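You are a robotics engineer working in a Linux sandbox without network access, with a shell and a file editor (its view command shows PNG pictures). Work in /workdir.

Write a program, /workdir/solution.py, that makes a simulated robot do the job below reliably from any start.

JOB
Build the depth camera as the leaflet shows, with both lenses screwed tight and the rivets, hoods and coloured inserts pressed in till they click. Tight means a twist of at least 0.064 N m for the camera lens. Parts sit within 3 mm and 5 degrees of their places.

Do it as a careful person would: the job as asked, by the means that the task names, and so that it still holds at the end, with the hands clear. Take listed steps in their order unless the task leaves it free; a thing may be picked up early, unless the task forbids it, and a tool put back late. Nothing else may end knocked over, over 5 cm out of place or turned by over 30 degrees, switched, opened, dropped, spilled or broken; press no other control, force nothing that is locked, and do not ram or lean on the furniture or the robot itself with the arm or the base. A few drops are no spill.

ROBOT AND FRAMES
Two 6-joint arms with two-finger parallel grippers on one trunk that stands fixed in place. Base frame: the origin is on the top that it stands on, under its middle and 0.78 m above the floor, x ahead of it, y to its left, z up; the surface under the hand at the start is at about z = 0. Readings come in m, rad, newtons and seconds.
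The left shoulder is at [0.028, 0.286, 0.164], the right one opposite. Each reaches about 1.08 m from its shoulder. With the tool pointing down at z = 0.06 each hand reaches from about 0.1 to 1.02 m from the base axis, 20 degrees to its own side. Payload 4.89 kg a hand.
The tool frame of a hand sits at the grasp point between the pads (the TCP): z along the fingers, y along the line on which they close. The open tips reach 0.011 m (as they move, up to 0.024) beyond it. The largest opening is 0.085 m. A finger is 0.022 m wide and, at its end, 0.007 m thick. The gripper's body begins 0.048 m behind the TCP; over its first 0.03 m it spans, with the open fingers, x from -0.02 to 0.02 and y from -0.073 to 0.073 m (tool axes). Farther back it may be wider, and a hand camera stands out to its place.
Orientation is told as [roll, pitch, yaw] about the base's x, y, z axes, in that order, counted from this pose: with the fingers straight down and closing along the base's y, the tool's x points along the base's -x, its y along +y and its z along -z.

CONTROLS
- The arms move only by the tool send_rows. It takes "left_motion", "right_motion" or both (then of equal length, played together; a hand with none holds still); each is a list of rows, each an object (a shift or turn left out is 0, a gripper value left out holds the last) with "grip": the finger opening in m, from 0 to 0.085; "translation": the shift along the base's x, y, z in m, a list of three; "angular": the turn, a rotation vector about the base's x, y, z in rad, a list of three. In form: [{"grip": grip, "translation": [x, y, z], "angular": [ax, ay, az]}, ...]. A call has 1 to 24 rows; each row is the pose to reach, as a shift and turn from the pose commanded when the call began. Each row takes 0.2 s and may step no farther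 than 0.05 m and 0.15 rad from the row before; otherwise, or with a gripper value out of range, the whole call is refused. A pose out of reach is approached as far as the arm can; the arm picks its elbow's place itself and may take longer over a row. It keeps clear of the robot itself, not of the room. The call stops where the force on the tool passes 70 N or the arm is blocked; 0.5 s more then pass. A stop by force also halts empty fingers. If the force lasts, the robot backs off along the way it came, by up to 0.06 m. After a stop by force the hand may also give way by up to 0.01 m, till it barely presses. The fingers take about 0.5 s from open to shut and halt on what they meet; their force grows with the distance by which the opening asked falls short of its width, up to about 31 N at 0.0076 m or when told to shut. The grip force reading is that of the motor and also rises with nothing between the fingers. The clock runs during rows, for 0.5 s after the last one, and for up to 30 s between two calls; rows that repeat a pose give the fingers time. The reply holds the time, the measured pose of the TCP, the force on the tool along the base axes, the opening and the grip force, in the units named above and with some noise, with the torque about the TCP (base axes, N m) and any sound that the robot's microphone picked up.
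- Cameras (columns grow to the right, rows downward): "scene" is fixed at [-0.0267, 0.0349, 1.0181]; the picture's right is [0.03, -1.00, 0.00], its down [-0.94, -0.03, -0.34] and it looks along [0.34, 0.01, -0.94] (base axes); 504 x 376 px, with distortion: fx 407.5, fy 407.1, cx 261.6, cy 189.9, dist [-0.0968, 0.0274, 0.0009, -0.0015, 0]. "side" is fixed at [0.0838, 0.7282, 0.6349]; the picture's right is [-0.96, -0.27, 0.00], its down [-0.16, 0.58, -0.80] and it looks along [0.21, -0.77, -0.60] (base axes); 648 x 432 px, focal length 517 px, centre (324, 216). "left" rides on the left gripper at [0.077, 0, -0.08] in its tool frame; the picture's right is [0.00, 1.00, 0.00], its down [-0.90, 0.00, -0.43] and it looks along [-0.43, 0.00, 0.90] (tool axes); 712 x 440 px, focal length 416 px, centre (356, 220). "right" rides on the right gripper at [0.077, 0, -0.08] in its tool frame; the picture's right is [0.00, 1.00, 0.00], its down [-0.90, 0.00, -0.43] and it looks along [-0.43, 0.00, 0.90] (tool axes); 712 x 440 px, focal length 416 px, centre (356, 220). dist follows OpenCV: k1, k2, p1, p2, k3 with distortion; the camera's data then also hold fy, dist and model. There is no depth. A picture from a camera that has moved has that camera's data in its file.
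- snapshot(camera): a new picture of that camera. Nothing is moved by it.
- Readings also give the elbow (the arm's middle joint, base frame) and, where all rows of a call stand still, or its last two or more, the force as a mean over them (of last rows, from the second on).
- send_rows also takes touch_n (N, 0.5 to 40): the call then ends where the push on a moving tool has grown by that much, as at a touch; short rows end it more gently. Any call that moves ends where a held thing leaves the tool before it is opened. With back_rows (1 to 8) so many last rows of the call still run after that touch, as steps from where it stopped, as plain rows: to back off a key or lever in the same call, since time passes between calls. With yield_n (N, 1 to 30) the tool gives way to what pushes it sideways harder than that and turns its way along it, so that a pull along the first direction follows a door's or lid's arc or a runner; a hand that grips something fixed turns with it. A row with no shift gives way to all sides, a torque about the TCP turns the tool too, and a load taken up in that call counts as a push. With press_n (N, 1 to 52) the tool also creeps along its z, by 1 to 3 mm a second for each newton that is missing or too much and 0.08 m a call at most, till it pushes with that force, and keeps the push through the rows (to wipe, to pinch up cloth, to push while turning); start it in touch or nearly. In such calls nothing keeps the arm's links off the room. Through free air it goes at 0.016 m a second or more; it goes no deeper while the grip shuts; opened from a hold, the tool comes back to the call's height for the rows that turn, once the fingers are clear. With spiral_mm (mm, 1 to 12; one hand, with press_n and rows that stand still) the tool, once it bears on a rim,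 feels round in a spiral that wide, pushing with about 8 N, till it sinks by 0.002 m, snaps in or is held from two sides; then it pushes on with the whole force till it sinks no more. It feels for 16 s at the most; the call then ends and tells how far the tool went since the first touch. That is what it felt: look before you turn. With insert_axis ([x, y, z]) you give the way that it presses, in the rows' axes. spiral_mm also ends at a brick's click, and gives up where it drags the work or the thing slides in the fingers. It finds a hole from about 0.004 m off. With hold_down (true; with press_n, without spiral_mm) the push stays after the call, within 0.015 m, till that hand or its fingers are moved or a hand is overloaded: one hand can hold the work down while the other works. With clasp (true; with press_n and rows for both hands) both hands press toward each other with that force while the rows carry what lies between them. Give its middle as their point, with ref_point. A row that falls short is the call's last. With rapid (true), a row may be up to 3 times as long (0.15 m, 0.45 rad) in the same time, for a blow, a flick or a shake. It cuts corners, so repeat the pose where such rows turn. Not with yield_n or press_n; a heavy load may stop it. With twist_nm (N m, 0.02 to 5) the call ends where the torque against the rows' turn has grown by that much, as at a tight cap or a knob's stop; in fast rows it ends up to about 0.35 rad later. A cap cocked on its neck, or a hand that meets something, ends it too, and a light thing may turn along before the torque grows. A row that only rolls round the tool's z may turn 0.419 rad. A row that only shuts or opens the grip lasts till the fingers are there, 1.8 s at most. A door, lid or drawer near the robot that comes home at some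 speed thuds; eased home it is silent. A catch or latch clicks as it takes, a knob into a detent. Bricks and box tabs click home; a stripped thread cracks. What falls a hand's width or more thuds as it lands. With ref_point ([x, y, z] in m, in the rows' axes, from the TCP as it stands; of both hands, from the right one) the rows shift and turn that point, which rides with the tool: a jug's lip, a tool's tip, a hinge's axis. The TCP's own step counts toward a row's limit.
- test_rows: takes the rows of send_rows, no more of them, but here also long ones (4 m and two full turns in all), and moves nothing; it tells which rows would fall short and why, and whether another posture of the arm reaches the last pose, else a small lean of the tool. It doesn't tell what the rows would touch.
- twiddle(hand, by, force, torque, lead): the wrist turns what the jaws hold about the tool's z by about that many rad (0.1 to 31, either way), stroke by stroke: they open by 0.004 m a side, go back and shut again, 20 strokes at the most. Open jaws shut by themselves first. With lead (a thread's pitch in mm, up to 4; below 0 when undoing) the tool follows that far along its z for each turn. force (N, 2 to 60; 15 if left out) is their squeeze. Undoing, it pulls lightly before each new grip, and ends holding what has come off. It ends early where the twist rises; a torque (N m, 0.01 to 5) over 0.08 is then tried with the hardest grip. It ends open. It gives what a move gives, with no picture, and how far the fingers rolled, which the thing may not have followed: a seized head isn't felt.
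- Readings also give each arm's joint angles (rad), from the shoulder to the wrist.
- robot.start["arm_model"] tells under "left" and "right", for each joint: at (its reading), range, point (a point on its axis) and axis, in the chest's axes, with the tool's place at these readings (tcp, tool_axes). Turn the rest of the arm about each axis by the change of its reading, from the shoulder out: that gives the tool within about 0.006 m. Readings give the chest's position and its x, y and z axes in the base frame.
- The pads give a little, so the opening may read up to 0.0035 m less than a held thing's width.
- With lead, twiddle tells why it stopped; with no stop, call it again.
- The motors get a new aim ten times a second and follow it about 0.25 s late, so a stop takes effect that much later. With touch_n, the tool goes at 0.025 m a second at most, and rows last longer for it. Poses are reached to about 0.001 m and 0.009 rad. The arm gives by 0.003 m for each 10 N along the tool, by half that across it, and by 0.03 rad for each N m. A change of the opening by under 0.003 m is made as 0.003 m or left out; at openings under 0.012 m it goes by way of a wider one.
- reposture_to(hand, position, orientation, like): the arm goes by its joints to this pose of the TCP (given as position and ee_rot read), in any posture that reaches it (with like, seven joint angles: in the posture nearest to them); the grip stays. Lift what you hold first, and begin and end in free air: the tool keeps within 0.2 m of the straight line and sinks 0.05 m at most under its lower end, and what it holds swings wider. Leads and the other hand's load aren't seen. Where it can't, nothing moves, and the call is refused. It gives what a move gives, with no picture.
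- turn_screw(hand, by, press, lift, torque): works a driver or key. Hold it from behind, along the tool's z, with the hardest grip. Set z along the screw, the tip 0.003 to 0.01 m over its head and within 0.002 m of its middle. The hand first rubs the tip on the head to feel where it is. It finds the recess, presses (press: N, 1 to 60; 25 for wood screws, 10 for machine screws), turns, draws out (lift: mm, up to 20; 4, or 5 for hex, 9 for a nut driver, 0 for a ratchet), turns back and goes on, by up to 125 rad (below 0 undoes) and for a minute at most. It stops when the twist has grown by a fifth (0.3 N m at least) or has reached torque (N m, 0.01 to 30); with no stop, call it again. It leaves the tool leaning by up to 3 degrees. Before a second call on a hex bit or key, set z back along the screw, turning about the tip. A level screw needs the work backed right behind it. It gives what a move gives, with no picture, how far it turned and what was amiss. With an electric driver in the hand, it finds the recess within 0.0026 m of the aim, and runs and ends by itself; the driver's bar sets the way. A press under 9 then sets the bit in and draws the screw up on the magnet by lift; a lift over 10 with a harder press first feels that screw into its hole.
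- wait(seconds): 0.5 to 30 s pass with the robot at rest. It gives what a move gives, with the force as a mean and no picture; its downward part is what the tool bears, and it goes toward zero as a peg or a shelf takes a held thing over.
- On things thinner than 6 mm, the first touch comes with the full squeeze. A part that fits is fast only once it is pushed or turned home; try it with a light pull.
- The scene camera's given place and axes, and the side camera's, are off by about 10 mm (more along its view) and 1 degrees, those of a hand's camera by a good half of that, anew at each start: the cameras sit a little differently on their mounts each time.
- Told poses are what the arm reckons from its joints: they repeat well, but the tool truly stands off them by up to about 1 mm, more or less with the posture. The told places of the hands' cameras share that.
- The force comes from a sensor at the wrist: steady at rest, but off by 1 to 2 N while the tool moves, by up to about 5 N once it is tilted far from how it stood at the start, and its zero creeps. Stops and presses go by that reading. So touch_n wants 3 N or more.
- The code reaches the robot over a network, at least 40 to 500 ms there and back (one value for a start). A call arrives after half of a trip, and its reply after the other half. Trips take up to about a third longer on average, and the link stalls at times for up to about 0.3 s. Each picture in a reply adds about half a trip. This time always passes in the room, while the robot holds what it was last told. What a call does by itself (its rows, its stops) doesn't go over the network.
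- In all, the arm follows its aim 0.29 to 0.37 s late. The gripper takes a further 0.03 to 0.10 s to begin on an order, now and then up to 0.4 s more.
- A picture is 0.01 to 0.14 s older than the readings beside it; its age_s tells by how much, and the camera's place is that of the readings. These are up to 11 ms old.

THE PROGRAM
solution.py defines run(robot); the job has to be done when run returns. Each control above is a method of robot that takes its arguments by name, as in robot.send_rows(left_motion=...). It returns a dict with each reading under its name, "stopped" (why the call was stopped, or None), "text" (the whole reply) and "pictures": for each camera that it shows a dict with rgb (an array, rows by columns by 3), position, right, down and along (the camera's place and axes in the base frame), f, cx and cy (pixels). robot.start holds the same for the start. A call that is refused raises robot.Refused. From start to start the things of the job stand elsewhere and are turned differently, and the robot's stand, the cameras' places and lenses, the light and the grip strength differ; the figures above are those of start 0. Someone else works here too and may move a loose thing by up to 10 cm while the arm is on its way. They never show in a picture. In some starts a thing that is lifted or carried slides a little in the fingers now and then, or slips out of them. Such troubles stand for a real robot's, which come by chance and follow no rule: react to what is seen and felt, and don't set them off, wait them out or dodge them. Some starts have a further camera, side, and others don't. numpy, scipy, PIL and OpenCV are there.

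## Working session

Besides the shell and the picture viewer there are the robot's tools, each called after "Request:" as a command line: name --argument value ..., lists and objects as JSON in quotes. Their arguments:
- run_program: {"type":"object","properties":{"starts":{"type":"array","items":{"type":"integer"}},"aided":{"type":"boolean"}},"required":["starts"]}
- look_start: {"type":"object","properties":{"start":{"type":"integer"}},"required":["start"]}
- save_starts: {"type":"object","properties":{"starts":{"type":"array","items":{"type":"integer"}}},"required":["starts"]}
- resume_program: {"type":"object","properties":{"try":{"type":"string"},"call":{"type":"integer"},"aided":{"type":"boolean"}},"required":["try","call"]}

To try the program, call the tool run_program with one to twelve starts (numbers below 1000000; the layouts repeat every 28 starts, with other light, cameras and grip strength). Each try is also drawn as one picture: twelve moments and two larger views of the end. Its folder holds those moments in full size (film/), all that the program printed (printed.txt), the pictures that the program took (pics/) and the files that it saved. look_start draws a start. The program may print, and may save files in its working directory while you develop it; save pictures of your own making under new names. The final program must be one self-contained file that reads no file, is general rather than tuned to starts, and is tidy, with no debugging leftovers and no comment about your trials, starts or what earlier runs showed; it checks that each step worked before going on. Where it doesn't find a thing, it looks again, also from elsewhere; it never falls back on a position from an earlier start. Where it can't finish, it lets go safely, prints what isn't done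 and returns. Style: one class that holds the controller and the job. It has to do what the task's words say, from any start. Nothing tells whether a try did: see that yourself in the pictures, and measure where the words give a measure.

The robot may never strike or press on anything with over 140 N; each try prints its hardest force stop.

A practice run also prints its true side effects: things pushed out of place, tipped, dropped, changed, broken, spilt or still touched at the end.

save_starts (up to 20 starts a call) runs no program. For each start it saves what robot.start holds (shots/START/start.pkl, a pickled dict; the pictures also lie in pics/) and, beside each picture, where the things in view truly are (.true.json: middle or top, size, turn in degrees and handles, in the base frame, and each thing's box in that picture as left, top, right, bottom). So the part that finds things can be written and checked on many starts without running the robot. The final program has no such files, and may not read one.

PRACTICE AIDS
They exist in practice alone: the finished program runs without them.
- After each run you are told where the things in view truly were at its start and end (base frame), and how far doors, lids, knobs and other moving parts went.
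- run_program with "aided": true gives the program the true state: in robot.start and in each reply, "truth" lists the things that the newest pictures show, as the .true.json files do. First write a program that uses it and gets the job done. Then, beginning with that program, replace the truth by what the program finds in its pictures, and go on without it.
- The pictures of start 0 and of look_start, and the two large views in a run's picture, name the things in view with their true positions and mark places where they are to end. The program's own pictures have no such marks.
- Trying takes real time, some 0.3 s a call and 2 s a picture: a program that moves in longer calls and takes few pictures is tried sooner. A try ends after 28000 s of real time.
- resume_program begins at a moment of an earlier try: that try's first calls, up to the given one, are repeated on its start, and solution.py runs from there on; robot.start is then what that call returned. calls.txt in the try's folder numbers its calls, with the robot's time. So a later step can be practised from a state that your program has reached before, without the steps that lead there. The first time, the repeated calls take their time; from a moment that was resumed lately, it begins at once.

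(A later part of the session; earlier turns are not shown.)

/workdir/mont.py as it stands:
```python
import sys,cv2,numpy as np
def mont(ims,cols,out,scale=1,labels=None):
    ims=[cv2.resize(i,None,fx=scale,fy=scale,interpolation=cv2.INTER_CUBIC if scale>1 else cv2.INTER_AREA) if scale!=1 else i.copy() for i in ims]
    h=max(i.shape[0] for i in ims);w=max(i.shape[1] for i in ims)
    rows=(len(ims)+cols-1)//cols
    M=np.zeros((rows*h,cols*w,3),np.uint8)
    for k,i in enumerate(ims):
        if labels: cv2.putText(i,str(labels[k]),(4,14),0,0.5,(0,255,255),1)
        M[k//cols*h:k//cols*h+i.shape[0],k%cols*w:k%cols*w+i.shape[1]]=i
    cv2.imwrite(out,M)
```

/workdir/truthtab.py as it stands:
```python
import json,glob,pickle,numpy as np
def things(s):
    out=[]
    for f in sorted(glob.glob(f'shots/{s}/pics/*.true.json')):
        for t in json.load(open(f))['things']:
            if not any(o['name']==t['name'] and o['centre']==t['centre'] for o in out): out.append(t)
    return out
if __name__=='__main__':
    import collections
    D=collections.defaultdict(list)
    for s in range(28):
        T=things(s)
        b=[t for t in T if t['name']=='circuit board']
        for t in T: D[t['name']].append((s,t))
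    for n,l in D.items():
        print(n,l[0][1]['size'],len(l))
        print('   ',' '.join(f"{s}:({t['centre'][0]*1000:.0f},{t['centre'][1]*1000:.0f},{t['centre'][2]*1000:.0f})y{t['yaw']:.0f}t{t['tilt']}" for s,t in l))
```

View /workdir/view/a.png

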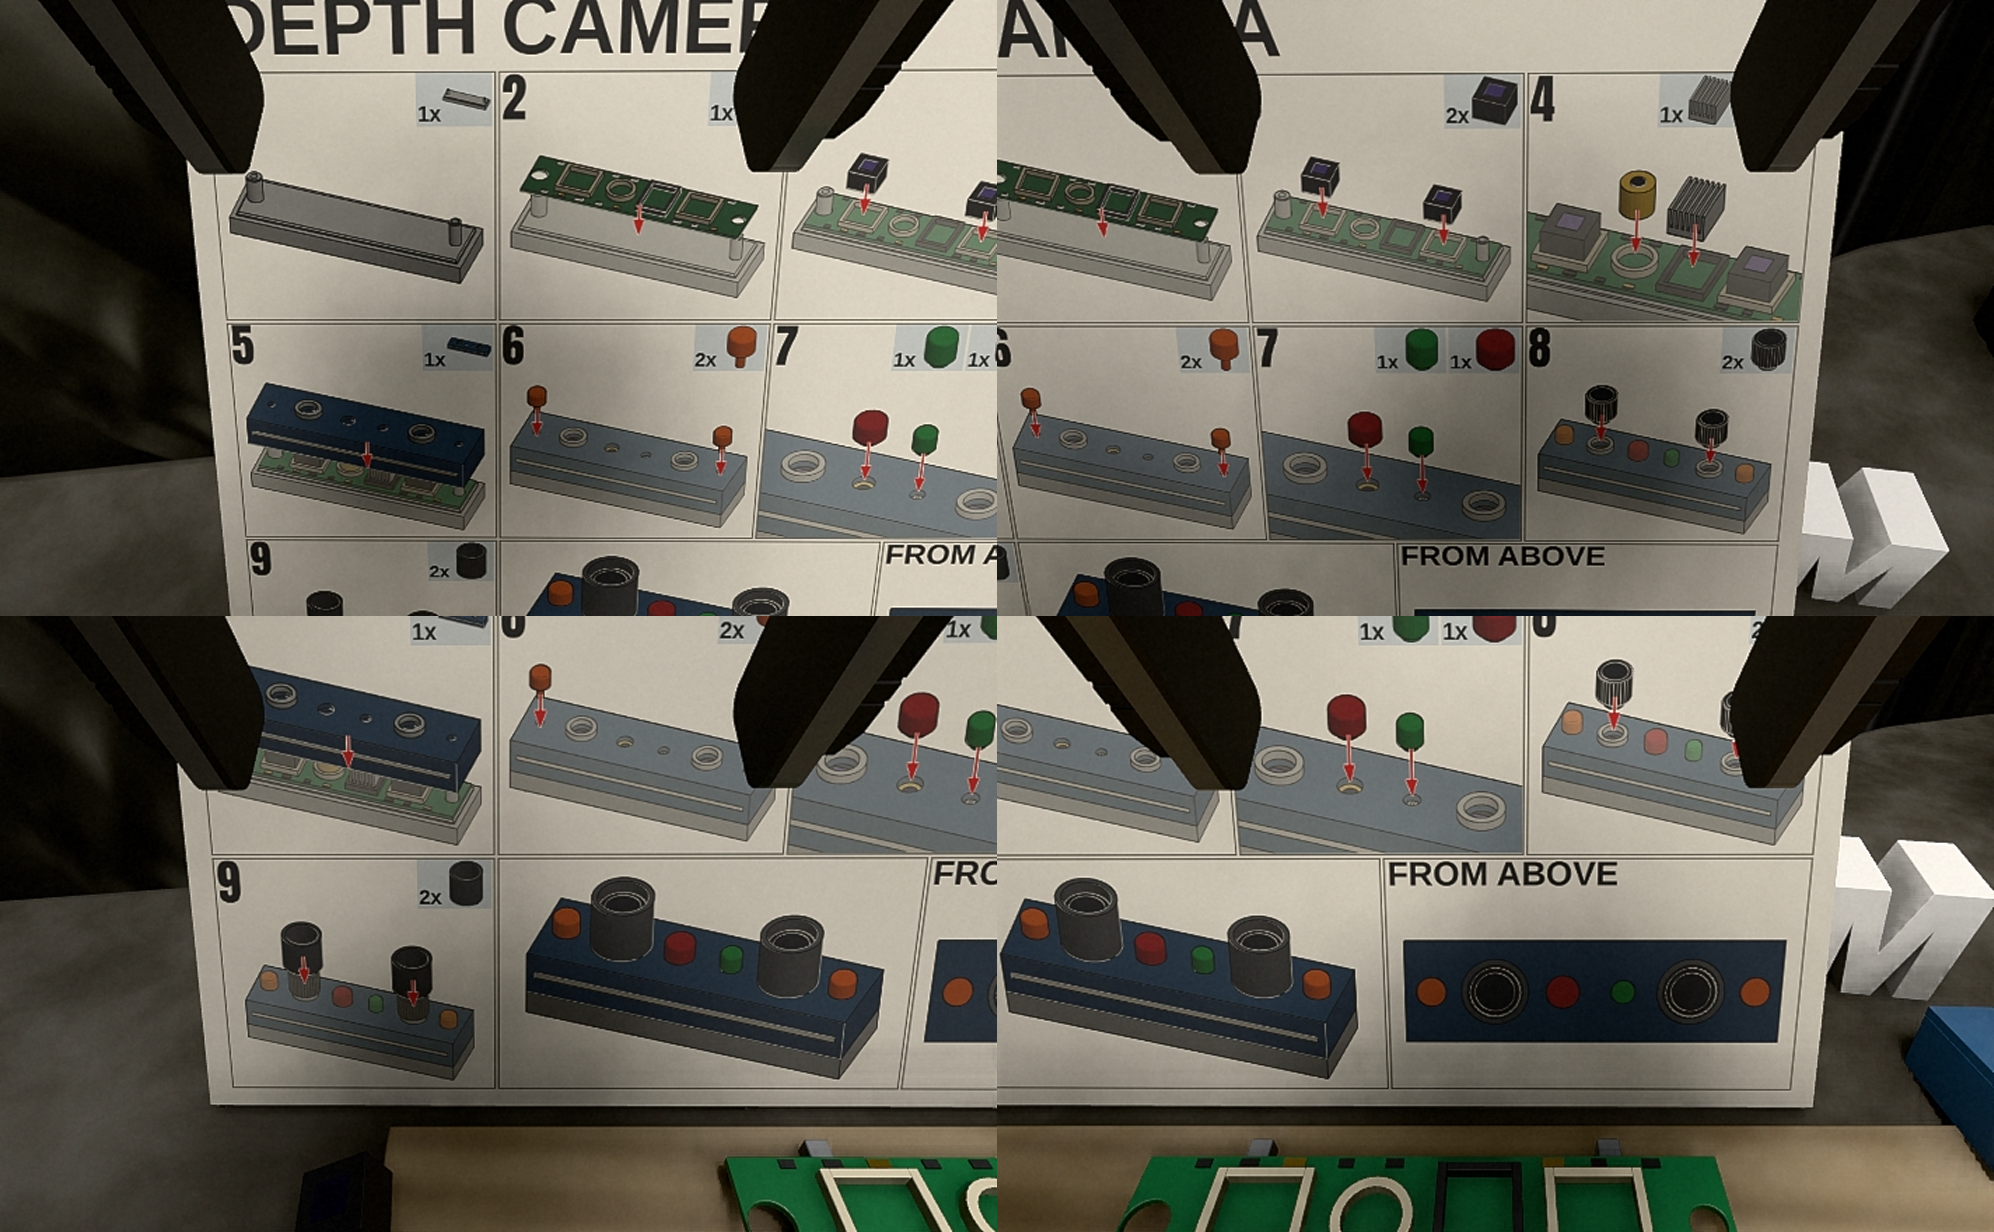

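View /workdir/view/b.png

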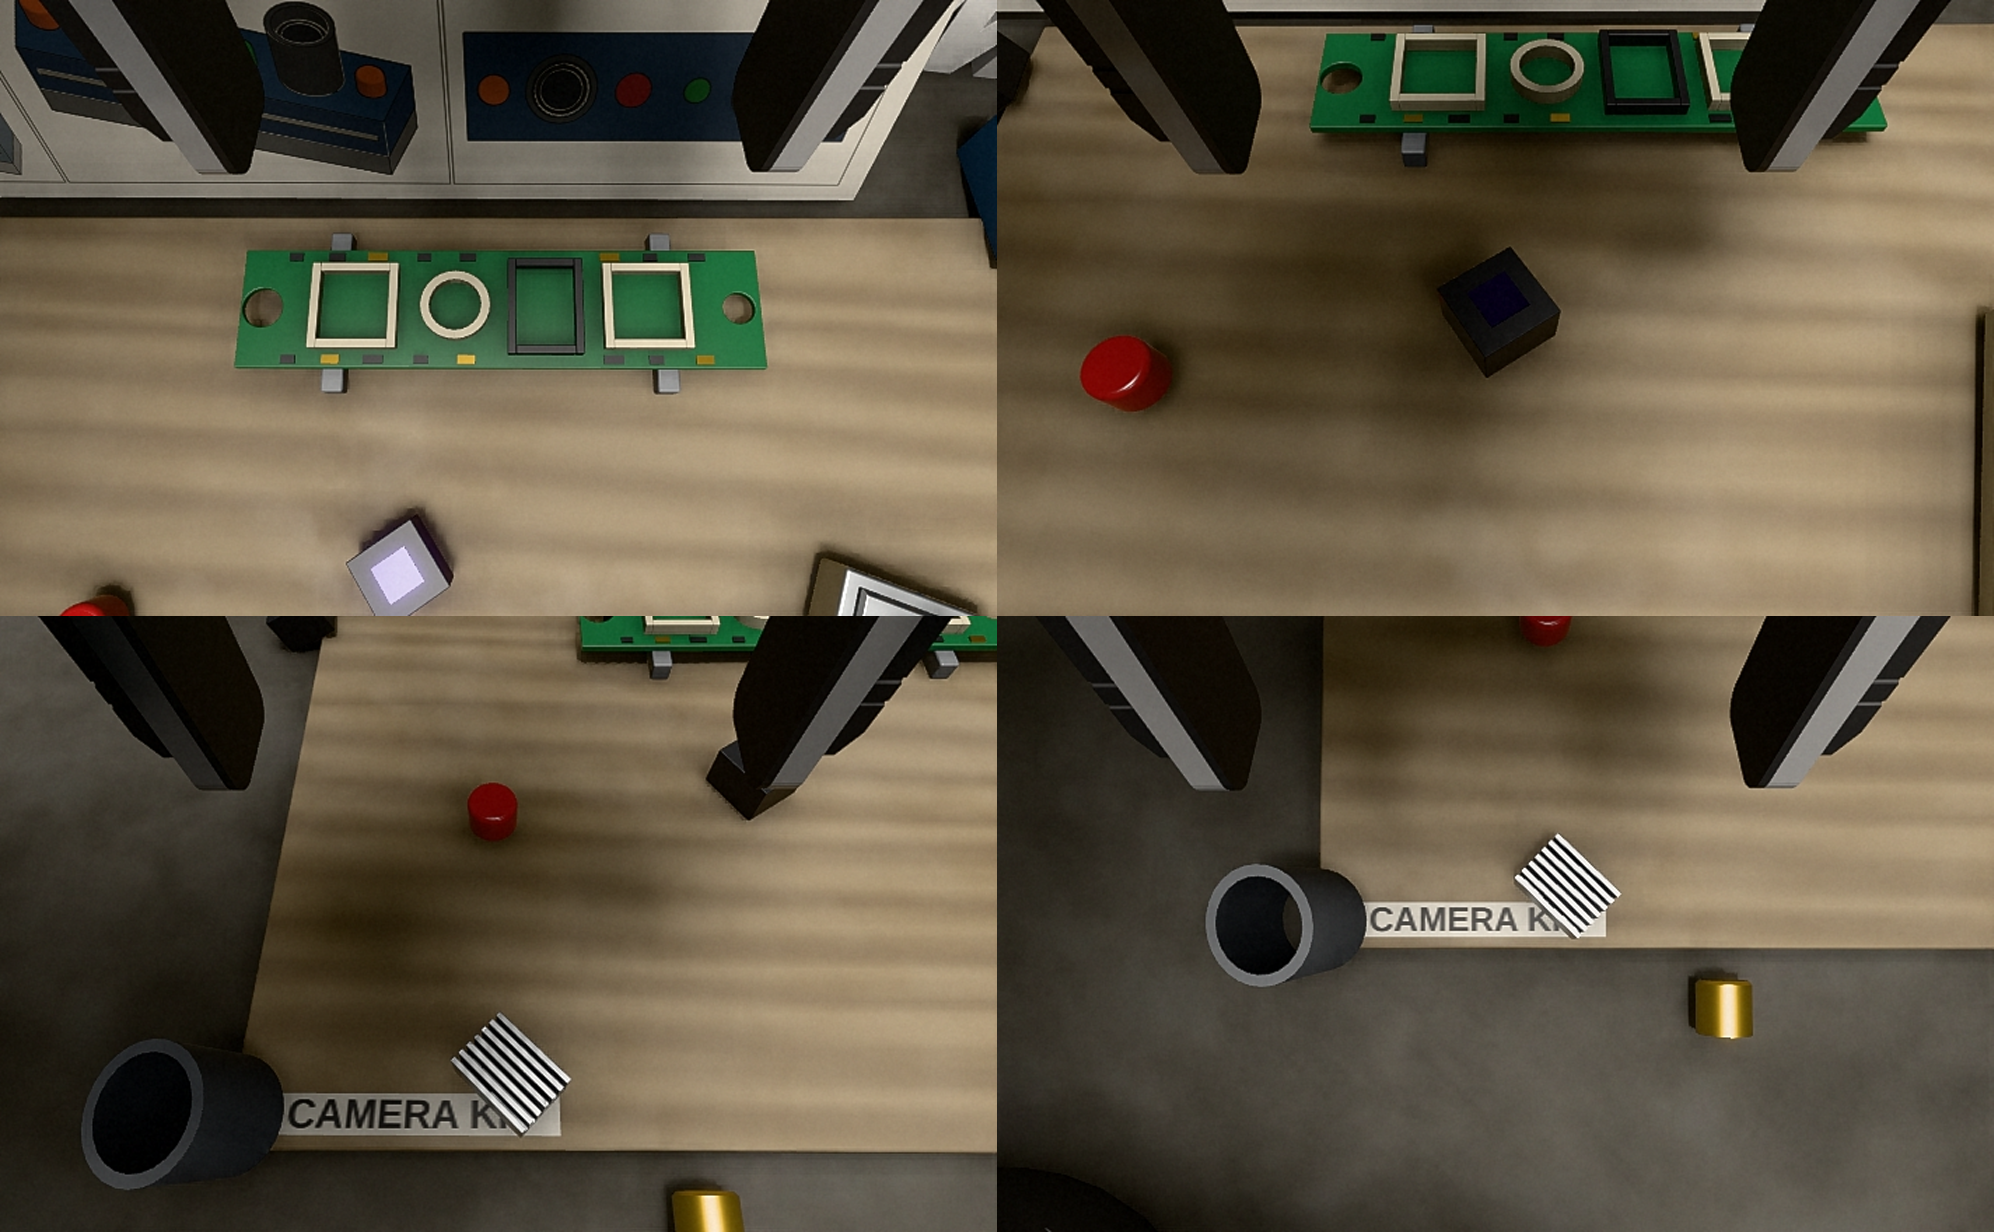

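View /workdir/view/c.png

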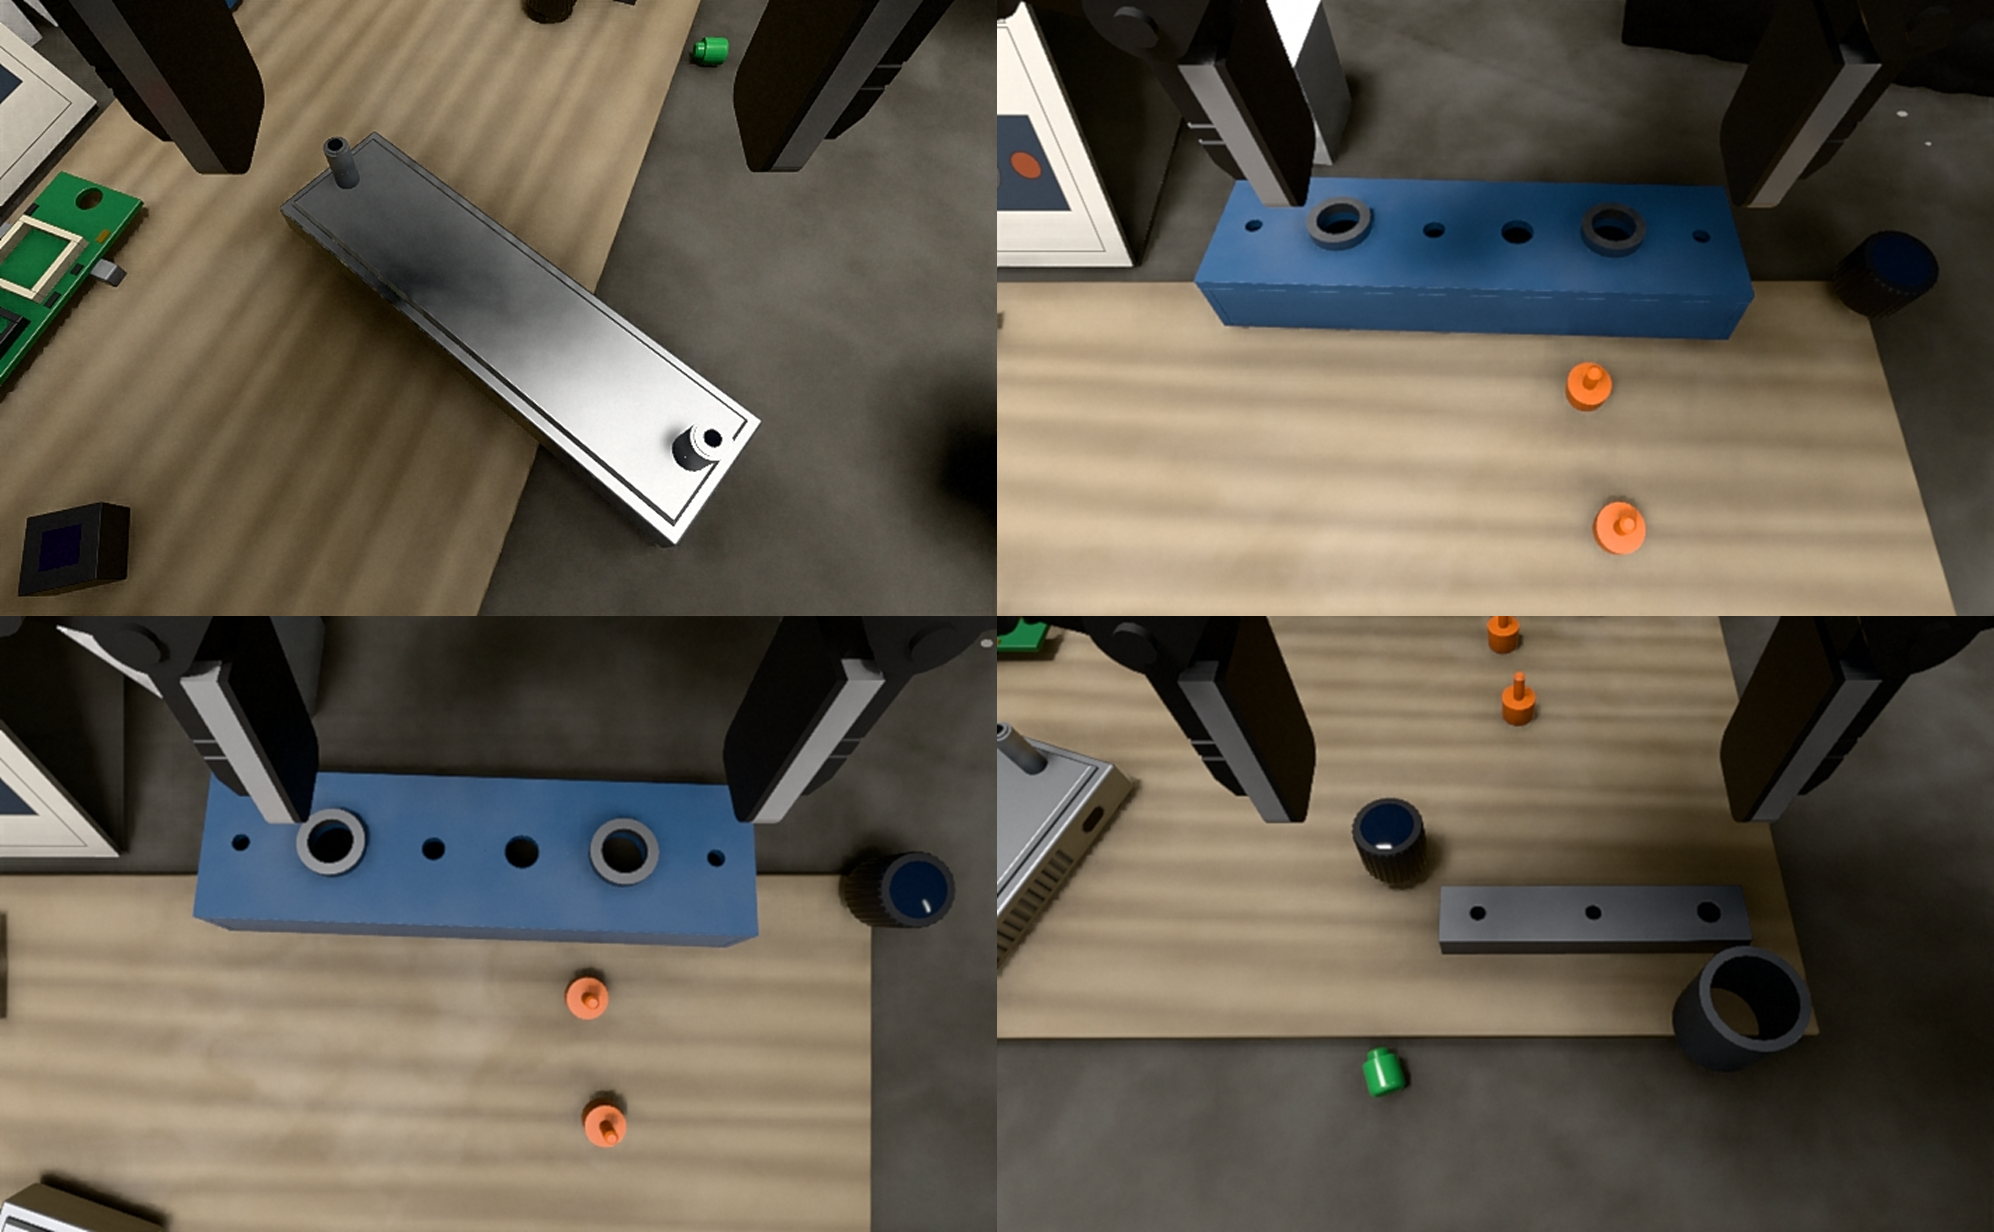

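```bash
cd /workdir; python3 -c "
import pickle,numpy as np
from truthtab import things
np.set_printoptions(precision=3,suppress=True)
for s in range(0,40):
    d=pickle.load(open(f'shots/{s}/start.pkl','rb'))
    p=d['pictures']
    print(s,list(p),[(p[h]['f'],p[h]['cx'],p[h]['cy'],p[h]['rgb'].shape[:2],p[h].get('dist')) for h in('left','right')],d['left_position'],d['right_position'],d['left_ee_rot'],d['arm_model']['left']['point'][0],d['chest position'][2]) if s%3==0 else 0
    assert p['left']['f']==416 and p['right']['f']==416 and 'dist' not in p['left']
for s in (0,28,1,29): print([ (t['name'][:9],t['centre'],t['yaw']) for t in things(s)][:6])
import itertools
for s in range(28):
  print(s,[(t['name'],t['centre'],t['yaw']) for t in things(s) if 'leaflet' in t['name'] or 'kit' in t['name']],[t['centre'] for t in things(s) if t['name']=='circuit board'])
"
python3 -c "
from mont import *
mont([cv2.imread(f'shots/{s}/pics/000_{h}.png') for s in (1,2,3,5,8,13,20,22,30,33) for h in ('left','right')],4,'view/a.png',0.68)
"
```

```text
0 ['scene', 'right', 'left', 'side'] [(416.0, 356.0, 220.0, (440, 712), None), (416.0, 356.0, 220.0, (440, 712), None)] [0.5355, 0.1679, 0.3017] [0.5832, -0.2675, 0.2724] [0.0, 0.0, 0.0] [0.06, 0.42, 0.0] 0.1639
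3 ['scene', 'right', 'left', 'side'] [(416.0, 356.0, 220.0, (440, 712), None), (416.0, 356.0, 220.0, (440, 712), None)] [0.5609, 0.0101, 0.3351] [0.4772, -0.5523, 0.3141] [0.0, 0.0, 0.0] [0.06, 0.42, 0.0] 0.164
6 ['scene', 'right', 'left', 'side'] [(416.0, 356.0, 220.0, (440, 712), None), (416.0, 356.0, 220.0, (440, 712), None)] [0.5427, 0.1422, 0.333] [0.5384, -0.3005, 0.3344] [0.0, 0.0, 0.0] [0.06, 0.42, 0.0] 0.1641
9 ['scene', 'right', 'left', 'side'] [(416.0, 356.0, 220.0, (440, 712), None), (416.0, 356.0, 220.0, (440, 712), None)] [0.6033, 0.2053, 0.291] [0.4977, -0.2587, 0.2617] [0.0, 0.0, 0.0] [0.06, 0.42, 0.0] 0.1641
12 ['scene', 'right', 'left', 'side'] [(416.0, 356.0, 220.0, (440, 712), None), (416.0, 356.0, 220.0, (440, 712), None)] [0.546, 0.1281, 0.2718] [0.4832, -0.3485, 0.2675] [0.0, 0.0, 0.0] [0.06, 0.42, 0.0] 0.1641
15 ['scene', 'right', 'left', 'side'] [(416.0, 356.0, 220.0, (440, 712), None), (416.0, 356.0, 220.0, (440, 712), None)] [0.4737, 0.0306, 0.2516] [0.583, -0.4038, 0.3526] [0.0, 0.0, 0.0] [0.06, 0.42, 0.0] 0.1639
18 ['scene', 'right', 'left', 'side'] [(416.0, 356.0, 220.0, (440, 712), None), (416.0, 356.0, 220.0, (440, 712), None)] [0.5372, 0.1619, 0.357] [0.658, -0.2881, 0.295] [0.002, 0.0, 0.0] [0.06, 0.42, 0.0] 0.1639
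21 ['scene', 'right', 'left', 'side'] [(416.0, 356.0, 220.0, (440, 712), None), (416.0, 356.0, 220.0, (440, 712), None)] [0.6082, 0.2593, 0.3114] [0.5985, -0.2438, 0.3372] [0.0, 0.0, 0.002] [0.06, 0.42, 0.0] 0.1639
24 ['scene', 'right', 'left', 'side'] [(416.0, 356.0, 220.0, (440, 712), None), (416.0, 356.0, 220.0, (440, 712), None)] [0.4702, 0.3061, 0.3093] [0.5473, -0.1232, 0.286] [0.0, 0.0, 0.0] [0.06, 0.42, 0.0] 0.1639
27 ['scene', 'right', 'left', 'side'] [(416.0, 356.0, 220.0, (440, 712), None), (416.0, 356.0, 220.0, (440, 712), None)] [0.5505, 0.1087, 0.2918] [0.5035, -0.3198, 0.3252] [0.0, 0.0, 0.0] [0.06, 0.42, 0.0] 0.1639
30 ['scene', 'right', 'left', 'side'] [(416.0, 356.0, 220.0, (440, 712), None), (416.0, 356.0, 220.0, (440, 712), None)] [0.544, 0.1365, 0.2923] [0.5748, -0.2588, 0.2643] [0.0, 0.0, 0.0] [0.06, 0.42, 0.0] 0.164
33 ['scene', 'right', 'left', 'side'] [(416.0, 356.0, 220.0, (440, 712), None), (416.0, 356.0, 220.0, (440, 712), None)] [0.4697, 0.4986, 0.3128] [0.3858, 0.0464, 0.3429] [0.0, 0.0, 0.0] [0.06, 0.42, 0.0] 0.1641
36 ['scene', 'right', 'left', 'side'] [(416.0, 356.0, 220.0, (440, 712), None), (416.0, 356.0, 220.0, (440, 712), None)] [0.6004, 0.0208, 0.2899] [0.5245, -0.4719, 0.2593] [0.002, 0.002, -0.002] [0.06, 0.42, 0.0] 0.1641
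39 ['scene', 'right', 'left', 'side'] [(416.0, 356.0, 220.0, (440, 712), None), (416.0, 356.0, 220.0, (440, 712), None)] [0.482, 0.4832, 0.298] [0.5591, -0.0446, 0.3106] [0.0, 0.0, 0.0] [0.06, 0.42, 0.0] 0.164
[('camera ba', [0.244, 0.001, 0.026], -20.0), ('circuit b', [0.432, 0.102, 0.018], -90.0), ('image sen', [0.439, 0.32, 0.013], 7.0), ('image sen', [0.344, 0.134, 0.015], -56.0), ('dot proje', [0.192, 0.173, 0.009], -90.0), ('heat sink', [0.232, 0.227, 0.015], 136.0)]
[('camera ba', [0.244, 0.001, 0.026], -20.0), ('circuit b', [0.432, 0.102, 0.018], -90.0), ('image sen', [0.439, 0.32, 0.013], 7.0), ('image sen', [0.344, 0.134, 0.015], -56.0), ('dot proje', [0.192, 0.173, 0.009], -90.0), ('heat sink', [0.232, 0.227, 0.015], 136.0)]
[('camera ba', [0.154, 0.029, 0.026], -112.0), ('circuit b', [0.382, 0.002, 0.018], -90.0), ('image sen', [0.392, 0.129, 0.015], 160.0), ('image sen', [0.297, 0.008, 0.015], -114.0), ('dot proje', [0.163, -0.1, 0.015], 82.0), ('heat sink', [0.3, -0.085, 0.015], 61.0)]
[('camera ba', [0.154, 0.029, 0.026], -112.0), ('circuit b', [0.382, 0.002, 0.018], -90.0), ('image sen', [0.392, 0.129, 0.015], 160.0), ('image sen', [0.297, 0.008, 0.015], -114.0), ('dot proje', [0.163, -0.1, 0.015], 82.0), ('heat sink', [0.3, -0.085, 0.015], 61.0)]
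0 [] [[0.432, 0.102, 0.018]]
1 [('camera leaflet', [0.525, 0.075, 0.133], -90.0)] [[0.382, 0.002, 0.018]]
2 [] [[0.432, 0.002, 0.018]]
3 [('camera leaflet', [0.575, 0.075, 0.133], -90.0)] [[0.432, 0.002, 0.018]]
4 [('camera leaflet', [0.575, 0.175, 0.133], -90.0)] [[0.432, 0.102, 0.018]]
5 [] [[0.382, 0.202, 0.018]]
6 [('camera leaflet', [0.525, 0.125, 0.133], -90.0)] [[0.382, 0.052, 0.018]]
7 [] [[0.432, 0.202, 0.018]]
8 [('camera leaflet', [0.525, 0.125, 0.133], -90.0)] [[0.382, 0.052, 0.018]]
9 [] [[0.382, 0.152, 0.018]]
10 [('camera leaflet', [0.575, 0.175, 0.133], -90.0)] [[0.432, 0.102, 0.018]]
11 [] [[0.328, 0.135, 0.018]]
12 [('camera leaflet', [0.575, 0.075, 0.133], -90.0)] [[0.406, -0.017, 0.018]]
13 [('camera leaflet', [0.525, 0.225, 0.133], -90.0)] [[0.382, 0.152, 0.018]]
14 [('camera leaflet', [0.575, 0.225, 0.133], -90.0)] [[0.432, 0.152, 0.018]]
15 [('camera leaflet', [0.525, 0.075, 0.133], -90.0)] [[0.382, 0.002, 0.018]]
16 [('camera leaflet', [0.525, 0.225, 0.133], -90.0)] [[0.382, 0.152, 0.018]]
17 [] [[0.432, 0.102, 0.018]]
18 [] [[0.426, 0.102, 0.018]]
19 [('camera leaflet', [0.575, 0.225, 0.133], -90.0)] [[0.432, 0.152, 0.018]]
20 [] [[0.382, 0.052, 0.018]]
21 [('camera leaflet', [0.575, 0.175, 0.133], -90.0)] [[0.432, 0.102, 0.018]]
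22 [('camera leaflet', [0.525, 0.275, 0.133], -90.0)] [[0.382, 0.202, 0.018]]
23 [] [[0.382, 0.052, 0.018]]
24 [] [[0.432, 0.202, 0.018]]
25 [('camera leaflet', [0.525, 0.225, 0.133], -90.0)] [[0.382, 0.152, 0.018]]
26 [] [[0.432, 0.102, 0.018]]
27 [('camera leaflet', [0.575, 0.125, 0.133], -90.0)] [[0.432, 0.052, 0.018]]
```

View /workdir/view/a.png

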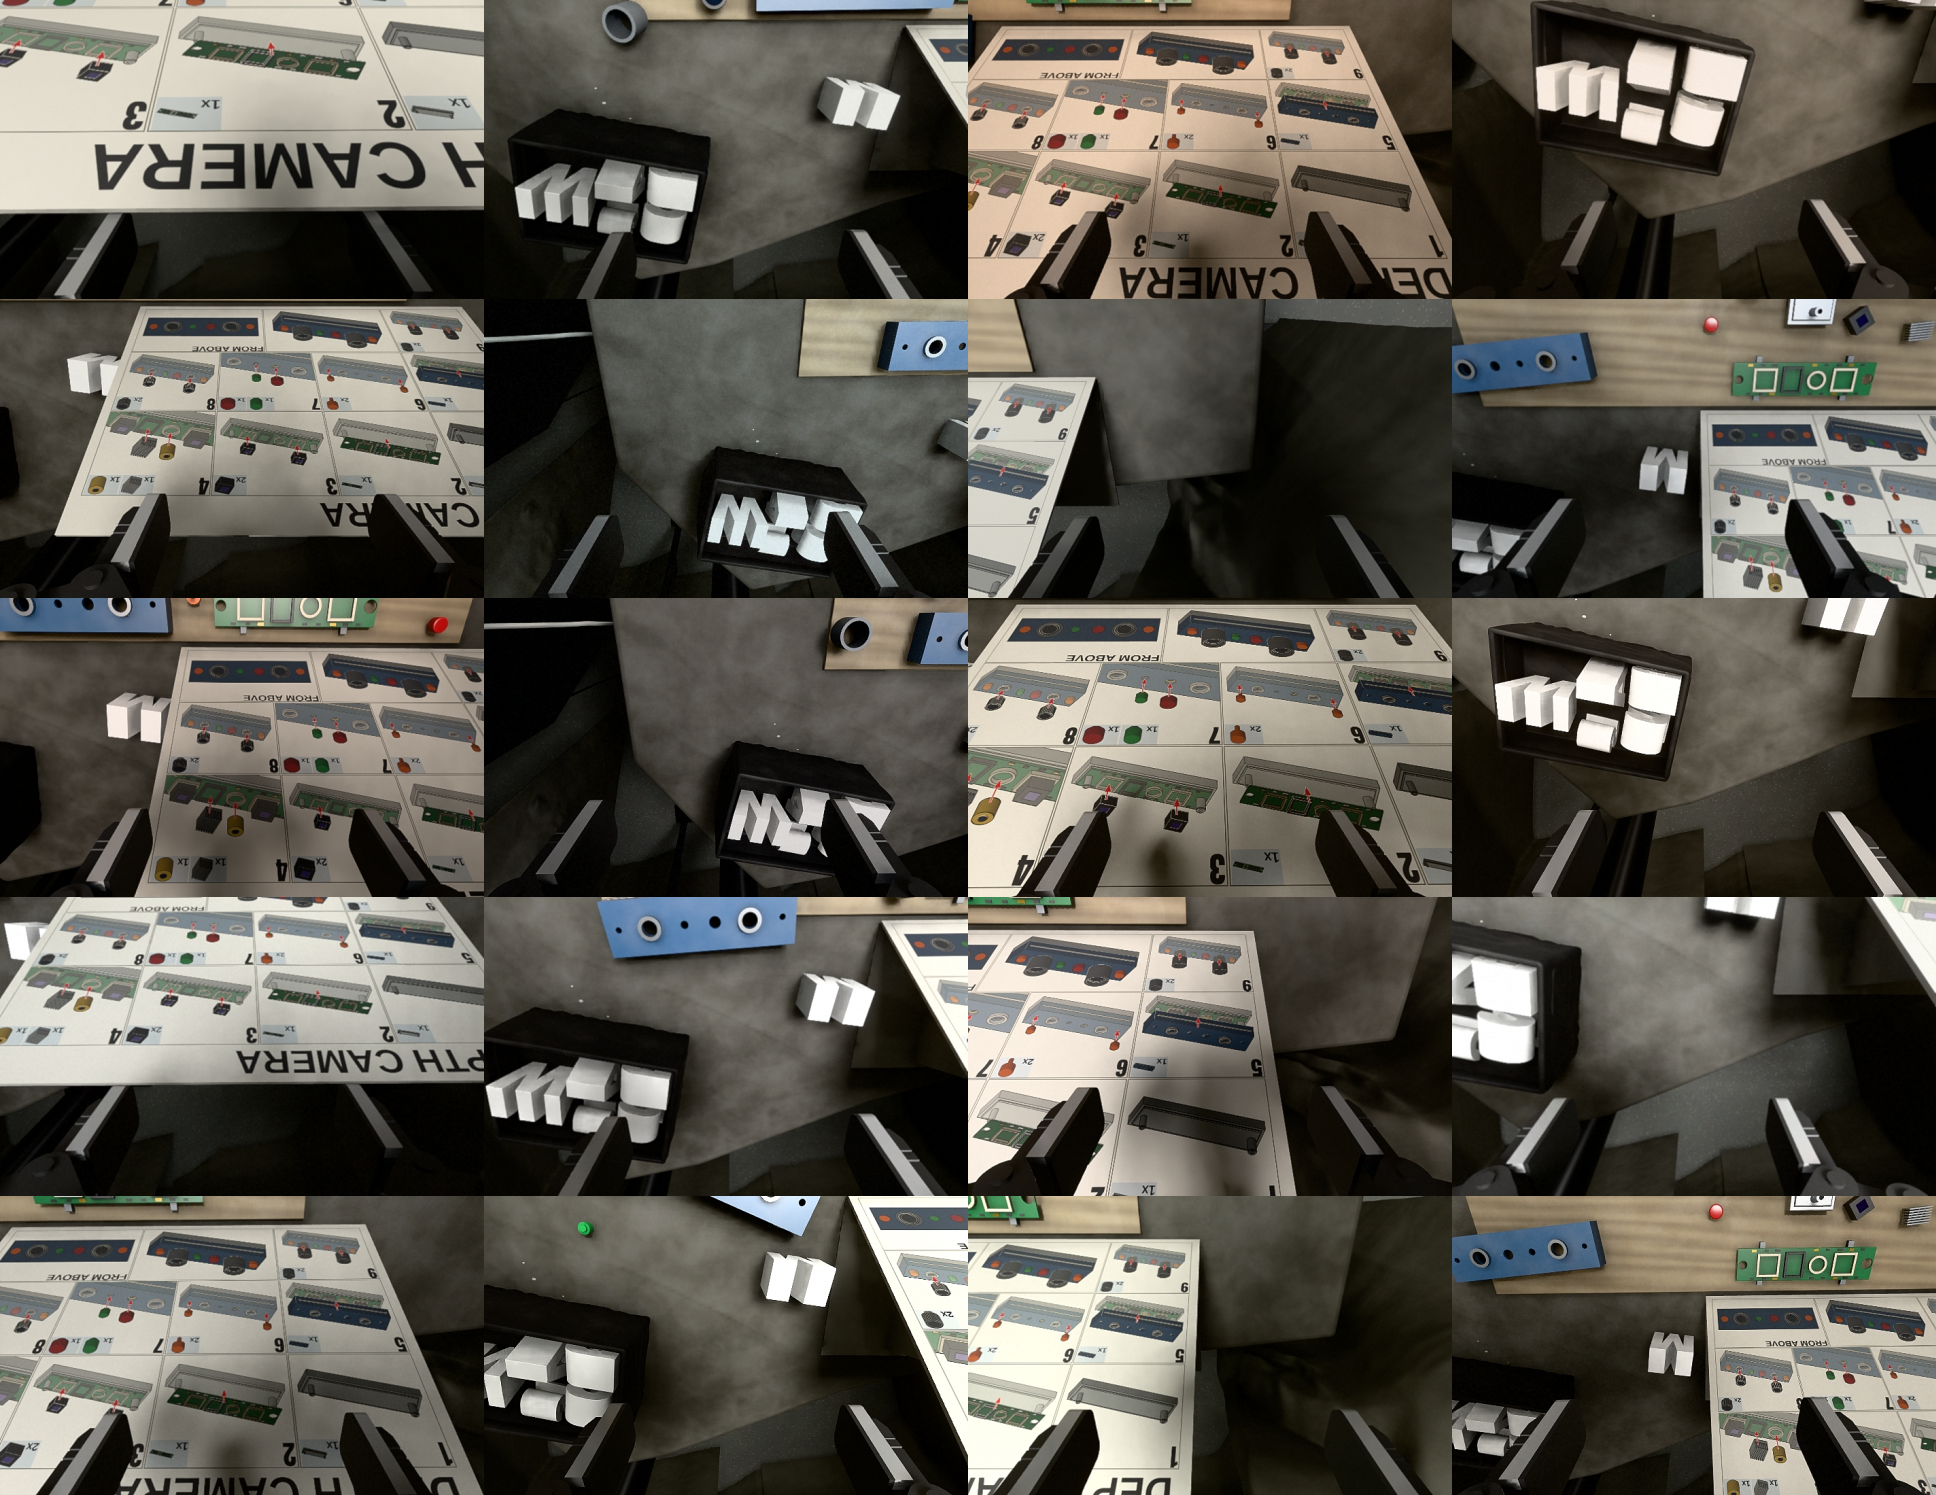

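```bash
cd /workdir; cat > xlib.py <<'E'
import numpy as np, pickle, os, time
from scipy.spatial.transform import Rotation as Rot
np.set_printoptions(precision=4,suppress=True,linewidth=200)
R0=np.diag([-1.,1,-1])
def ori(r=0,p=0,y=0): return Rot.from_euler('xyz',[r,p,y]).as_matrix()@R0
class C:
    def __init__(s,robot):
        s.r=robot; s.last=robot.start; s.shots=[]
        s.cmd={h:(np.array(s.last[h+'_position']),ori(*s.last[h+'_ee_rot'])) for h in('left','right')}
    def move(s,h,p,R=None,grip=None,hold=1,step=0.045,**kw):
        p0,Ra=s.cmd[h]
        if R is None: R=Ra
        d=np.array(p)-p0; w=Rot.from_matrix(R@Ra.T).as_rotvec()
        n=int(max(1,np.ceil(np.linalg.norm(d)/step),np.ceil(np.linalg.norm(w)/0.14)))
        if n+hold>24:
            s.move(h,p0+d/2,Rot.from_rotvec(w/2).as_matrix()@Ra,grip,0,step,**kw)
            return s.move(h,p,R,grip,hold,step,**kw)
        rows=[{'translation':list(d*k/n),'angular':list(w*k/n)} for k in range(1,n+1)]
        rows+=[rows[-1]]*hold
        if grip is not None: rows=[dict(r,grip=grip) for r in rows]
        s.last=o=s.r.send_rows(**{h+'_motion':rows},**kw); s.cmd[h]=(np.array(p),R)
        if o['stopped']:
            print('STOP',h,o['stopped']); s.cmd[h]=(np.array(o[h+'_position']),ori(*o[h+'_ee_rot']))
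        elif np.linalg.norm(np.array(o[h+'_position'])-p)>0.003: print('SHORT',h,p,o['text'])
        return s.last
    def grip(s,h,g):
        s.last=s.r.send_rows(**{h+'_motion':[{'grip':g}]}); return s.last
    def snap(s,h,tag=''):
        o=s.r.snapshot(camera=h); p=o['pictures'][h]
        s.shots.append(dict(p,hand=h,tag=tag,read={k:v for k,v in s.last.items() if k not in('pictures','text','truth')},truth=o.get('truth')))
        return o
    def look(s,h,target,dist,r=0,p=0,y=0,tag=''):
        R=ori(r,p,y); cam=np.array(target)-dist*(R@np.array([-.43,0,.903]))
        o=s.move(h,cam-R@np.array([.077,0,-.08]),R,hold=2)
        return s.snap(h,tag)
    def save(s): pickle.dump(s.shots,open('shots.pkl','wb'))
E
cat > x2.py <<'E'
def run(robot):
    c=C(robot); t0=time.time()
    c.move('right',[0.4,-0.45,0.35],ori())
    c.move('left',[0.40,0.17,0.36],ori())
    for h in ('left','right'):
        for (r,p,y,d) in ((0,-0.2,0,0.3),(0,-0.1,0.6,0.3),(0,-0.1,-0.6,0.3),(0,-0.6,0,0.25),(0.35,-0.3,0,0.3),(-0.35,-0.3,0,0.3),(0,0.1,0,0.3),(0,-0.2,0,0.21)):
            c.look(h,[0.48,0.12,0.06],d,r,p,y,'cal')
        if h=='left':
            for k in range(4):
                print(c.last['t'],c.last['left_position'],c.last['left_ee_rot'],c.cmd[h][0]); c.last=robot.wait(seconds=0.5)
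            for g in (0.085,0.07,0.05,0.03,0.015,0.0):
                o=c.grip(h,g); print(g,o['t'],o['left_gripper_width'],o['left_gripper_force']); c.snap(h,'grip')
            c.grip(h,0.085)
            for (r,p,y,d) in ((0,0.3,0,0.17),(0,-0.2,0,0.17),(0,0.1,0.7,0.19),(0,0.1,-0.7,0.19)):
                c.look(h,[0.432,0.102,0.02],d,r,p,y,'board')
            c.move(h,[0.3,0.1,0.2])
            for (r,p,y,d) in ((0,0.44,-1.2,0.2),(0,-0.2,-1.9,0.2),(0,0,-0.35,0.22),(0,0,-1.2,0.2),(0,-0.3,1.2,0.2)):
                c.look(h,[0.244,0.0,0.03],d,r,p,y,'back')
            for T in ([0.344,0.134,0.015],[0.326,0.233,0.014],[0.232,0.227,0.015],[0.192,0.173,0.009],[0.22,0.316,0.02]):
                for (r,p,y,d) in ((0,0.44,0.8,0.16),(0,-0.2,0.8,0.15),(0,-0.2,-0.6,0.15)):
                    c.look(h,T,d,r,p,y,'small')
            c.move(h,[0.3,0.45,0.3],ori())
    for (r,p,y,d) in ((0,0.44,0,0.2),(0,-0.2,0,0.2),(0,0.1,0.7,0.2),(0,0.1,-0.7,0.2)):
        c.look(h,[0.476,-0.187,0.03],d,r,p,y,'cover')
    for T in ([0.373,-0.236,0.02],[0.287,-0.183,0.02],[0.199,-0.183,0.006],[0.24,-0.27,0.02]):
        for (r,p,y,d) in ((0,0.44,0,0.16),(0,-0.2,0.6,0.15),(0,-0.2,-0.8,0.15)):
            c.look(h,T,d,r,p,y,'small')
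    # the left gripper seen from the right hand
    c.move('right',[0.3,-0.2,0.25],ori(0,-1.0,1.57))
    for y in (0,1.57):
        c.move('left',[0.3,0.1,0.2],ori(0,0,y)); c.snap('right','other')
    c.grip('left',0); c.snap('right','other')
    c.move('left',[0.3,0.1,0.2],ori(0,0,0)); c.snap('right','other')
    c.move('left',[0.3,0.3,0.2],ori(0,0,0),grip=0.085); c.snap('right','other')
    c.move('right',[0.33,-0.1,0.25],ori(0,-0.9,3.0)); c.snap('right','trunk')
    c.save(); print('real',time.time()-t0)
E
cat xlib.py x2.py > solution.py
```

```text
(no output)
```

Request:
run_program --starts '[0]'

```text
start 0: the program ran to its end; ended at 188 s after 146 calls; force stops 0; side effects: none; picture: runs/004_start0/film.png
truly, at the start (base frame, m): camera back middle [0.244, 0.001, 0.026], turned -20.0 degrees; circuit board middle [0.432, 0.102, 0.018], turned -90.0 degrees; image sensor middle [0.439, 0.32, 0.013], turned 7.0 degrees; image sensor middle [0.344, 0.134, 0.015], turned -56.0 degrees; dot projector middle [0.192, 0.173, 0.009], turned -90.0 degrees; heat sink middle [0.232, 0.227, 0.015], turned 136.0 degrees; camera cover middle [0.476, -0.187, 0.023], turned 88.0 degrees; push rivet middle [0.423, -0.229, 0.019], turned -28.0 degrees; camera lens middle [0.287, -0.183, 0.021], turned -105.0 degrees; lens hood middle [0.22, 0.316, 0.021], turned -153.0 degrees; push rivet middle [0.373, -0.236, 0.019], turned -25.0 degrees; camera lens middle [0.464, -0.345, 0.021], turned 53.0 degrees; lens hood middle [0.216, -0.31, 0.023], turned -29.0 degrees; projector window middle [0.326, 0.233, 0.014], turned 38.0 degrees; status lens middle [0.199, -0.183, 0.006], turned 121.0 degrees; letter r middle [0.641, -0.304, 0.072],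 turned -101.0 degrees
truly, at the end (base frame, m): camera back middle [0.244, 0.001, 0.026], turned -20.0 degrees; circuit board middle [0.432, 0.102, 0.018], turned -90.0 degrees; image sensor middle [0.439, 0.32, 0.013], turned 7.0 degrees; image sensor middle [0.344, 0.134, 0.015], turned -56.0 degrees; dot projector middle [0.192, 0.173, 0.009], turned -90.0 degrees; heat sink middle [0.232, 0.227, 0.015], turned 136.0 degrees; camera cover middle [0.476, -0.187, 0.023], turned 88.0 degrees; push rivet middle [0.423, -0.229, 0.019], turned -28.0 degrees; camera lens middle [0.287, -0.183, 0.021], turned -105.0 degrees; lens hood middle [0.22, 0.316, 0.021], turned -153.0 degrees; push rivet middle [0.373, -0.236, 0.019], turned -25.0 degrees; camera lens middle [0.464, -0.345, 0.021], turned 53.0 degrees; lens hood middle [0.216, -0.31, 0.023], turned -29.0 degrees; projector window middle [0.326, 0.233, 0.014], turned 38.0 degrees; status lens middle [0.199, -0.183, 0.006], turned 121.0 degrees; camera kit board middle [0.342, -0.018, 0.01], turned -90.0 degrees
xes: [[1.0, 0.0, 0.0], [0.0, 1.0, 0.0], [0.0, 0.0, 1.0]]
SHORT left [0.3, 0.1, 0.2] t: 182.4
left_position: [0.3008, 0.103, 0.2001]
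left_ee_rot: [0.204, -0.246, 1.028]
left_force: [-0.8, -0.1, -0.5]
left_moment: [0.05, -0.14, -0.03]
left_gripper_width: 0.0
left_gripper_force: 23.3
left_joint angles: [0.707, -0.044, 0.0, 1.963, 1.674, 1.775, 1.785]
left_elbow: [0.041, 0.427, 0.5891]
right_position: [0.2649, -0.2469, 0.1324]
right_ee_rot: [-0.127, -0.398, 1.247]
right_force: [0.7, -0.8, -0.7]
right_moment: [0.11, 0.04, 0.04]
right_gripper_width: 0.0851
right_gripper_force: 0.1
right_joint angles: [-0.302, -1.103, 0.0, 2.716, 1.759, 1.18, -1.494]
right_elbow: [-0.3001, -0.3, 0.356]
left joints allow a turn about the tool's z of: [4.712, -1.222]
chest position: [0.0002, 0.0002, 0.1639]
chest axes: [[1.0, 0.0, 0.0], [0.0, 1.0, 0.0], [0.0, 0.0, 1.0]]
SHORT left [0.3, 0.3, 0.2] t: 184.4
left_position: [0.3004, 0.3031, 0.2007]
left_ee_rot: [0.202, -0.241, 1.03]
left_force: [-0.4, -0.4, -0.3]
left_moment: [0.1, -0.09, -0.01]
left_gripper_width: 0.0851
left_gripper_force: 0.0
left_joint angles: [0.209, -0.466, 0.0, 2.297, 1.712, 1.862, 1.281]
left_elbow: [-0.128, 0.4529, 0.5441]
right_position: [0.2649, -0.2469, 0.1325]
right_ee_rot: [-0.127, -0.398, 1.247]
right_force: [0.9, -0.9, -0.7]
right_moment: [0.12, 0.08, 0.06]
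right_gripper_width: 0.0851
right_gripper_force: 0.0
right_joint angles: [-0.302, -1.101, 0.0, 2.716, 1.761, 1.18, -1.494]
right_elbow: [-0.3, -0.301, 0.3558]
left joints allow a turn about the tool's z of: [4.189, -1.745]
chest position: [0.0002, 0.0002, 0.1639]
chest axes: [[1.0, 0.0001, 0.0], [-0.0001, 1.0, 0.0], [0.0, 0.0, 1.0]]
SHORT right [0.33, -0.1, 0.25] t: 187.7
left_position: [0.3005, 0.303, 0.2007]
left_ee_rot: [0.202, -0.243, 1.03]
left_force: [-0.6, -0.3, -0.5]
left_moment: [0.09, -0.13, -0.03]
left_gripper_width: 0.0851
left_gripper_force: 0.1
left_joint angles: [0.211, -0.466, 0.0, 2.297, 1.712, 1.862, 1.283]
left_elbow: [-0.128, 0.4529, 0.5441]
right_position: [0.2947, -0.1467, 0.1323]
right_ee_rot: [-0.164, -0.304, 2.686]
right_force: [0.6, -0.6, 0.1]
right_moment: [0.07, 0.07, 0.02]
right_gripper_width: 0.0851
right_gripper_force: 0.0
right_joint angles: [0.237, -0.271, 0.0, 2.379, 1.977, 1.25, -2.445]
right_elbow: [-0.0519, -0.4399, 0.574]
right joints allow a turn about the tool's z of: [5.411, -0.524]
chest position: [0.0002, 0.0002, 0.1639]
chest axes: [[1.0, 0.0, 0.0], [0.0, 1.0, 0.0], [0.0, 0.0, 1.0]]
real 196.48465704917908
```

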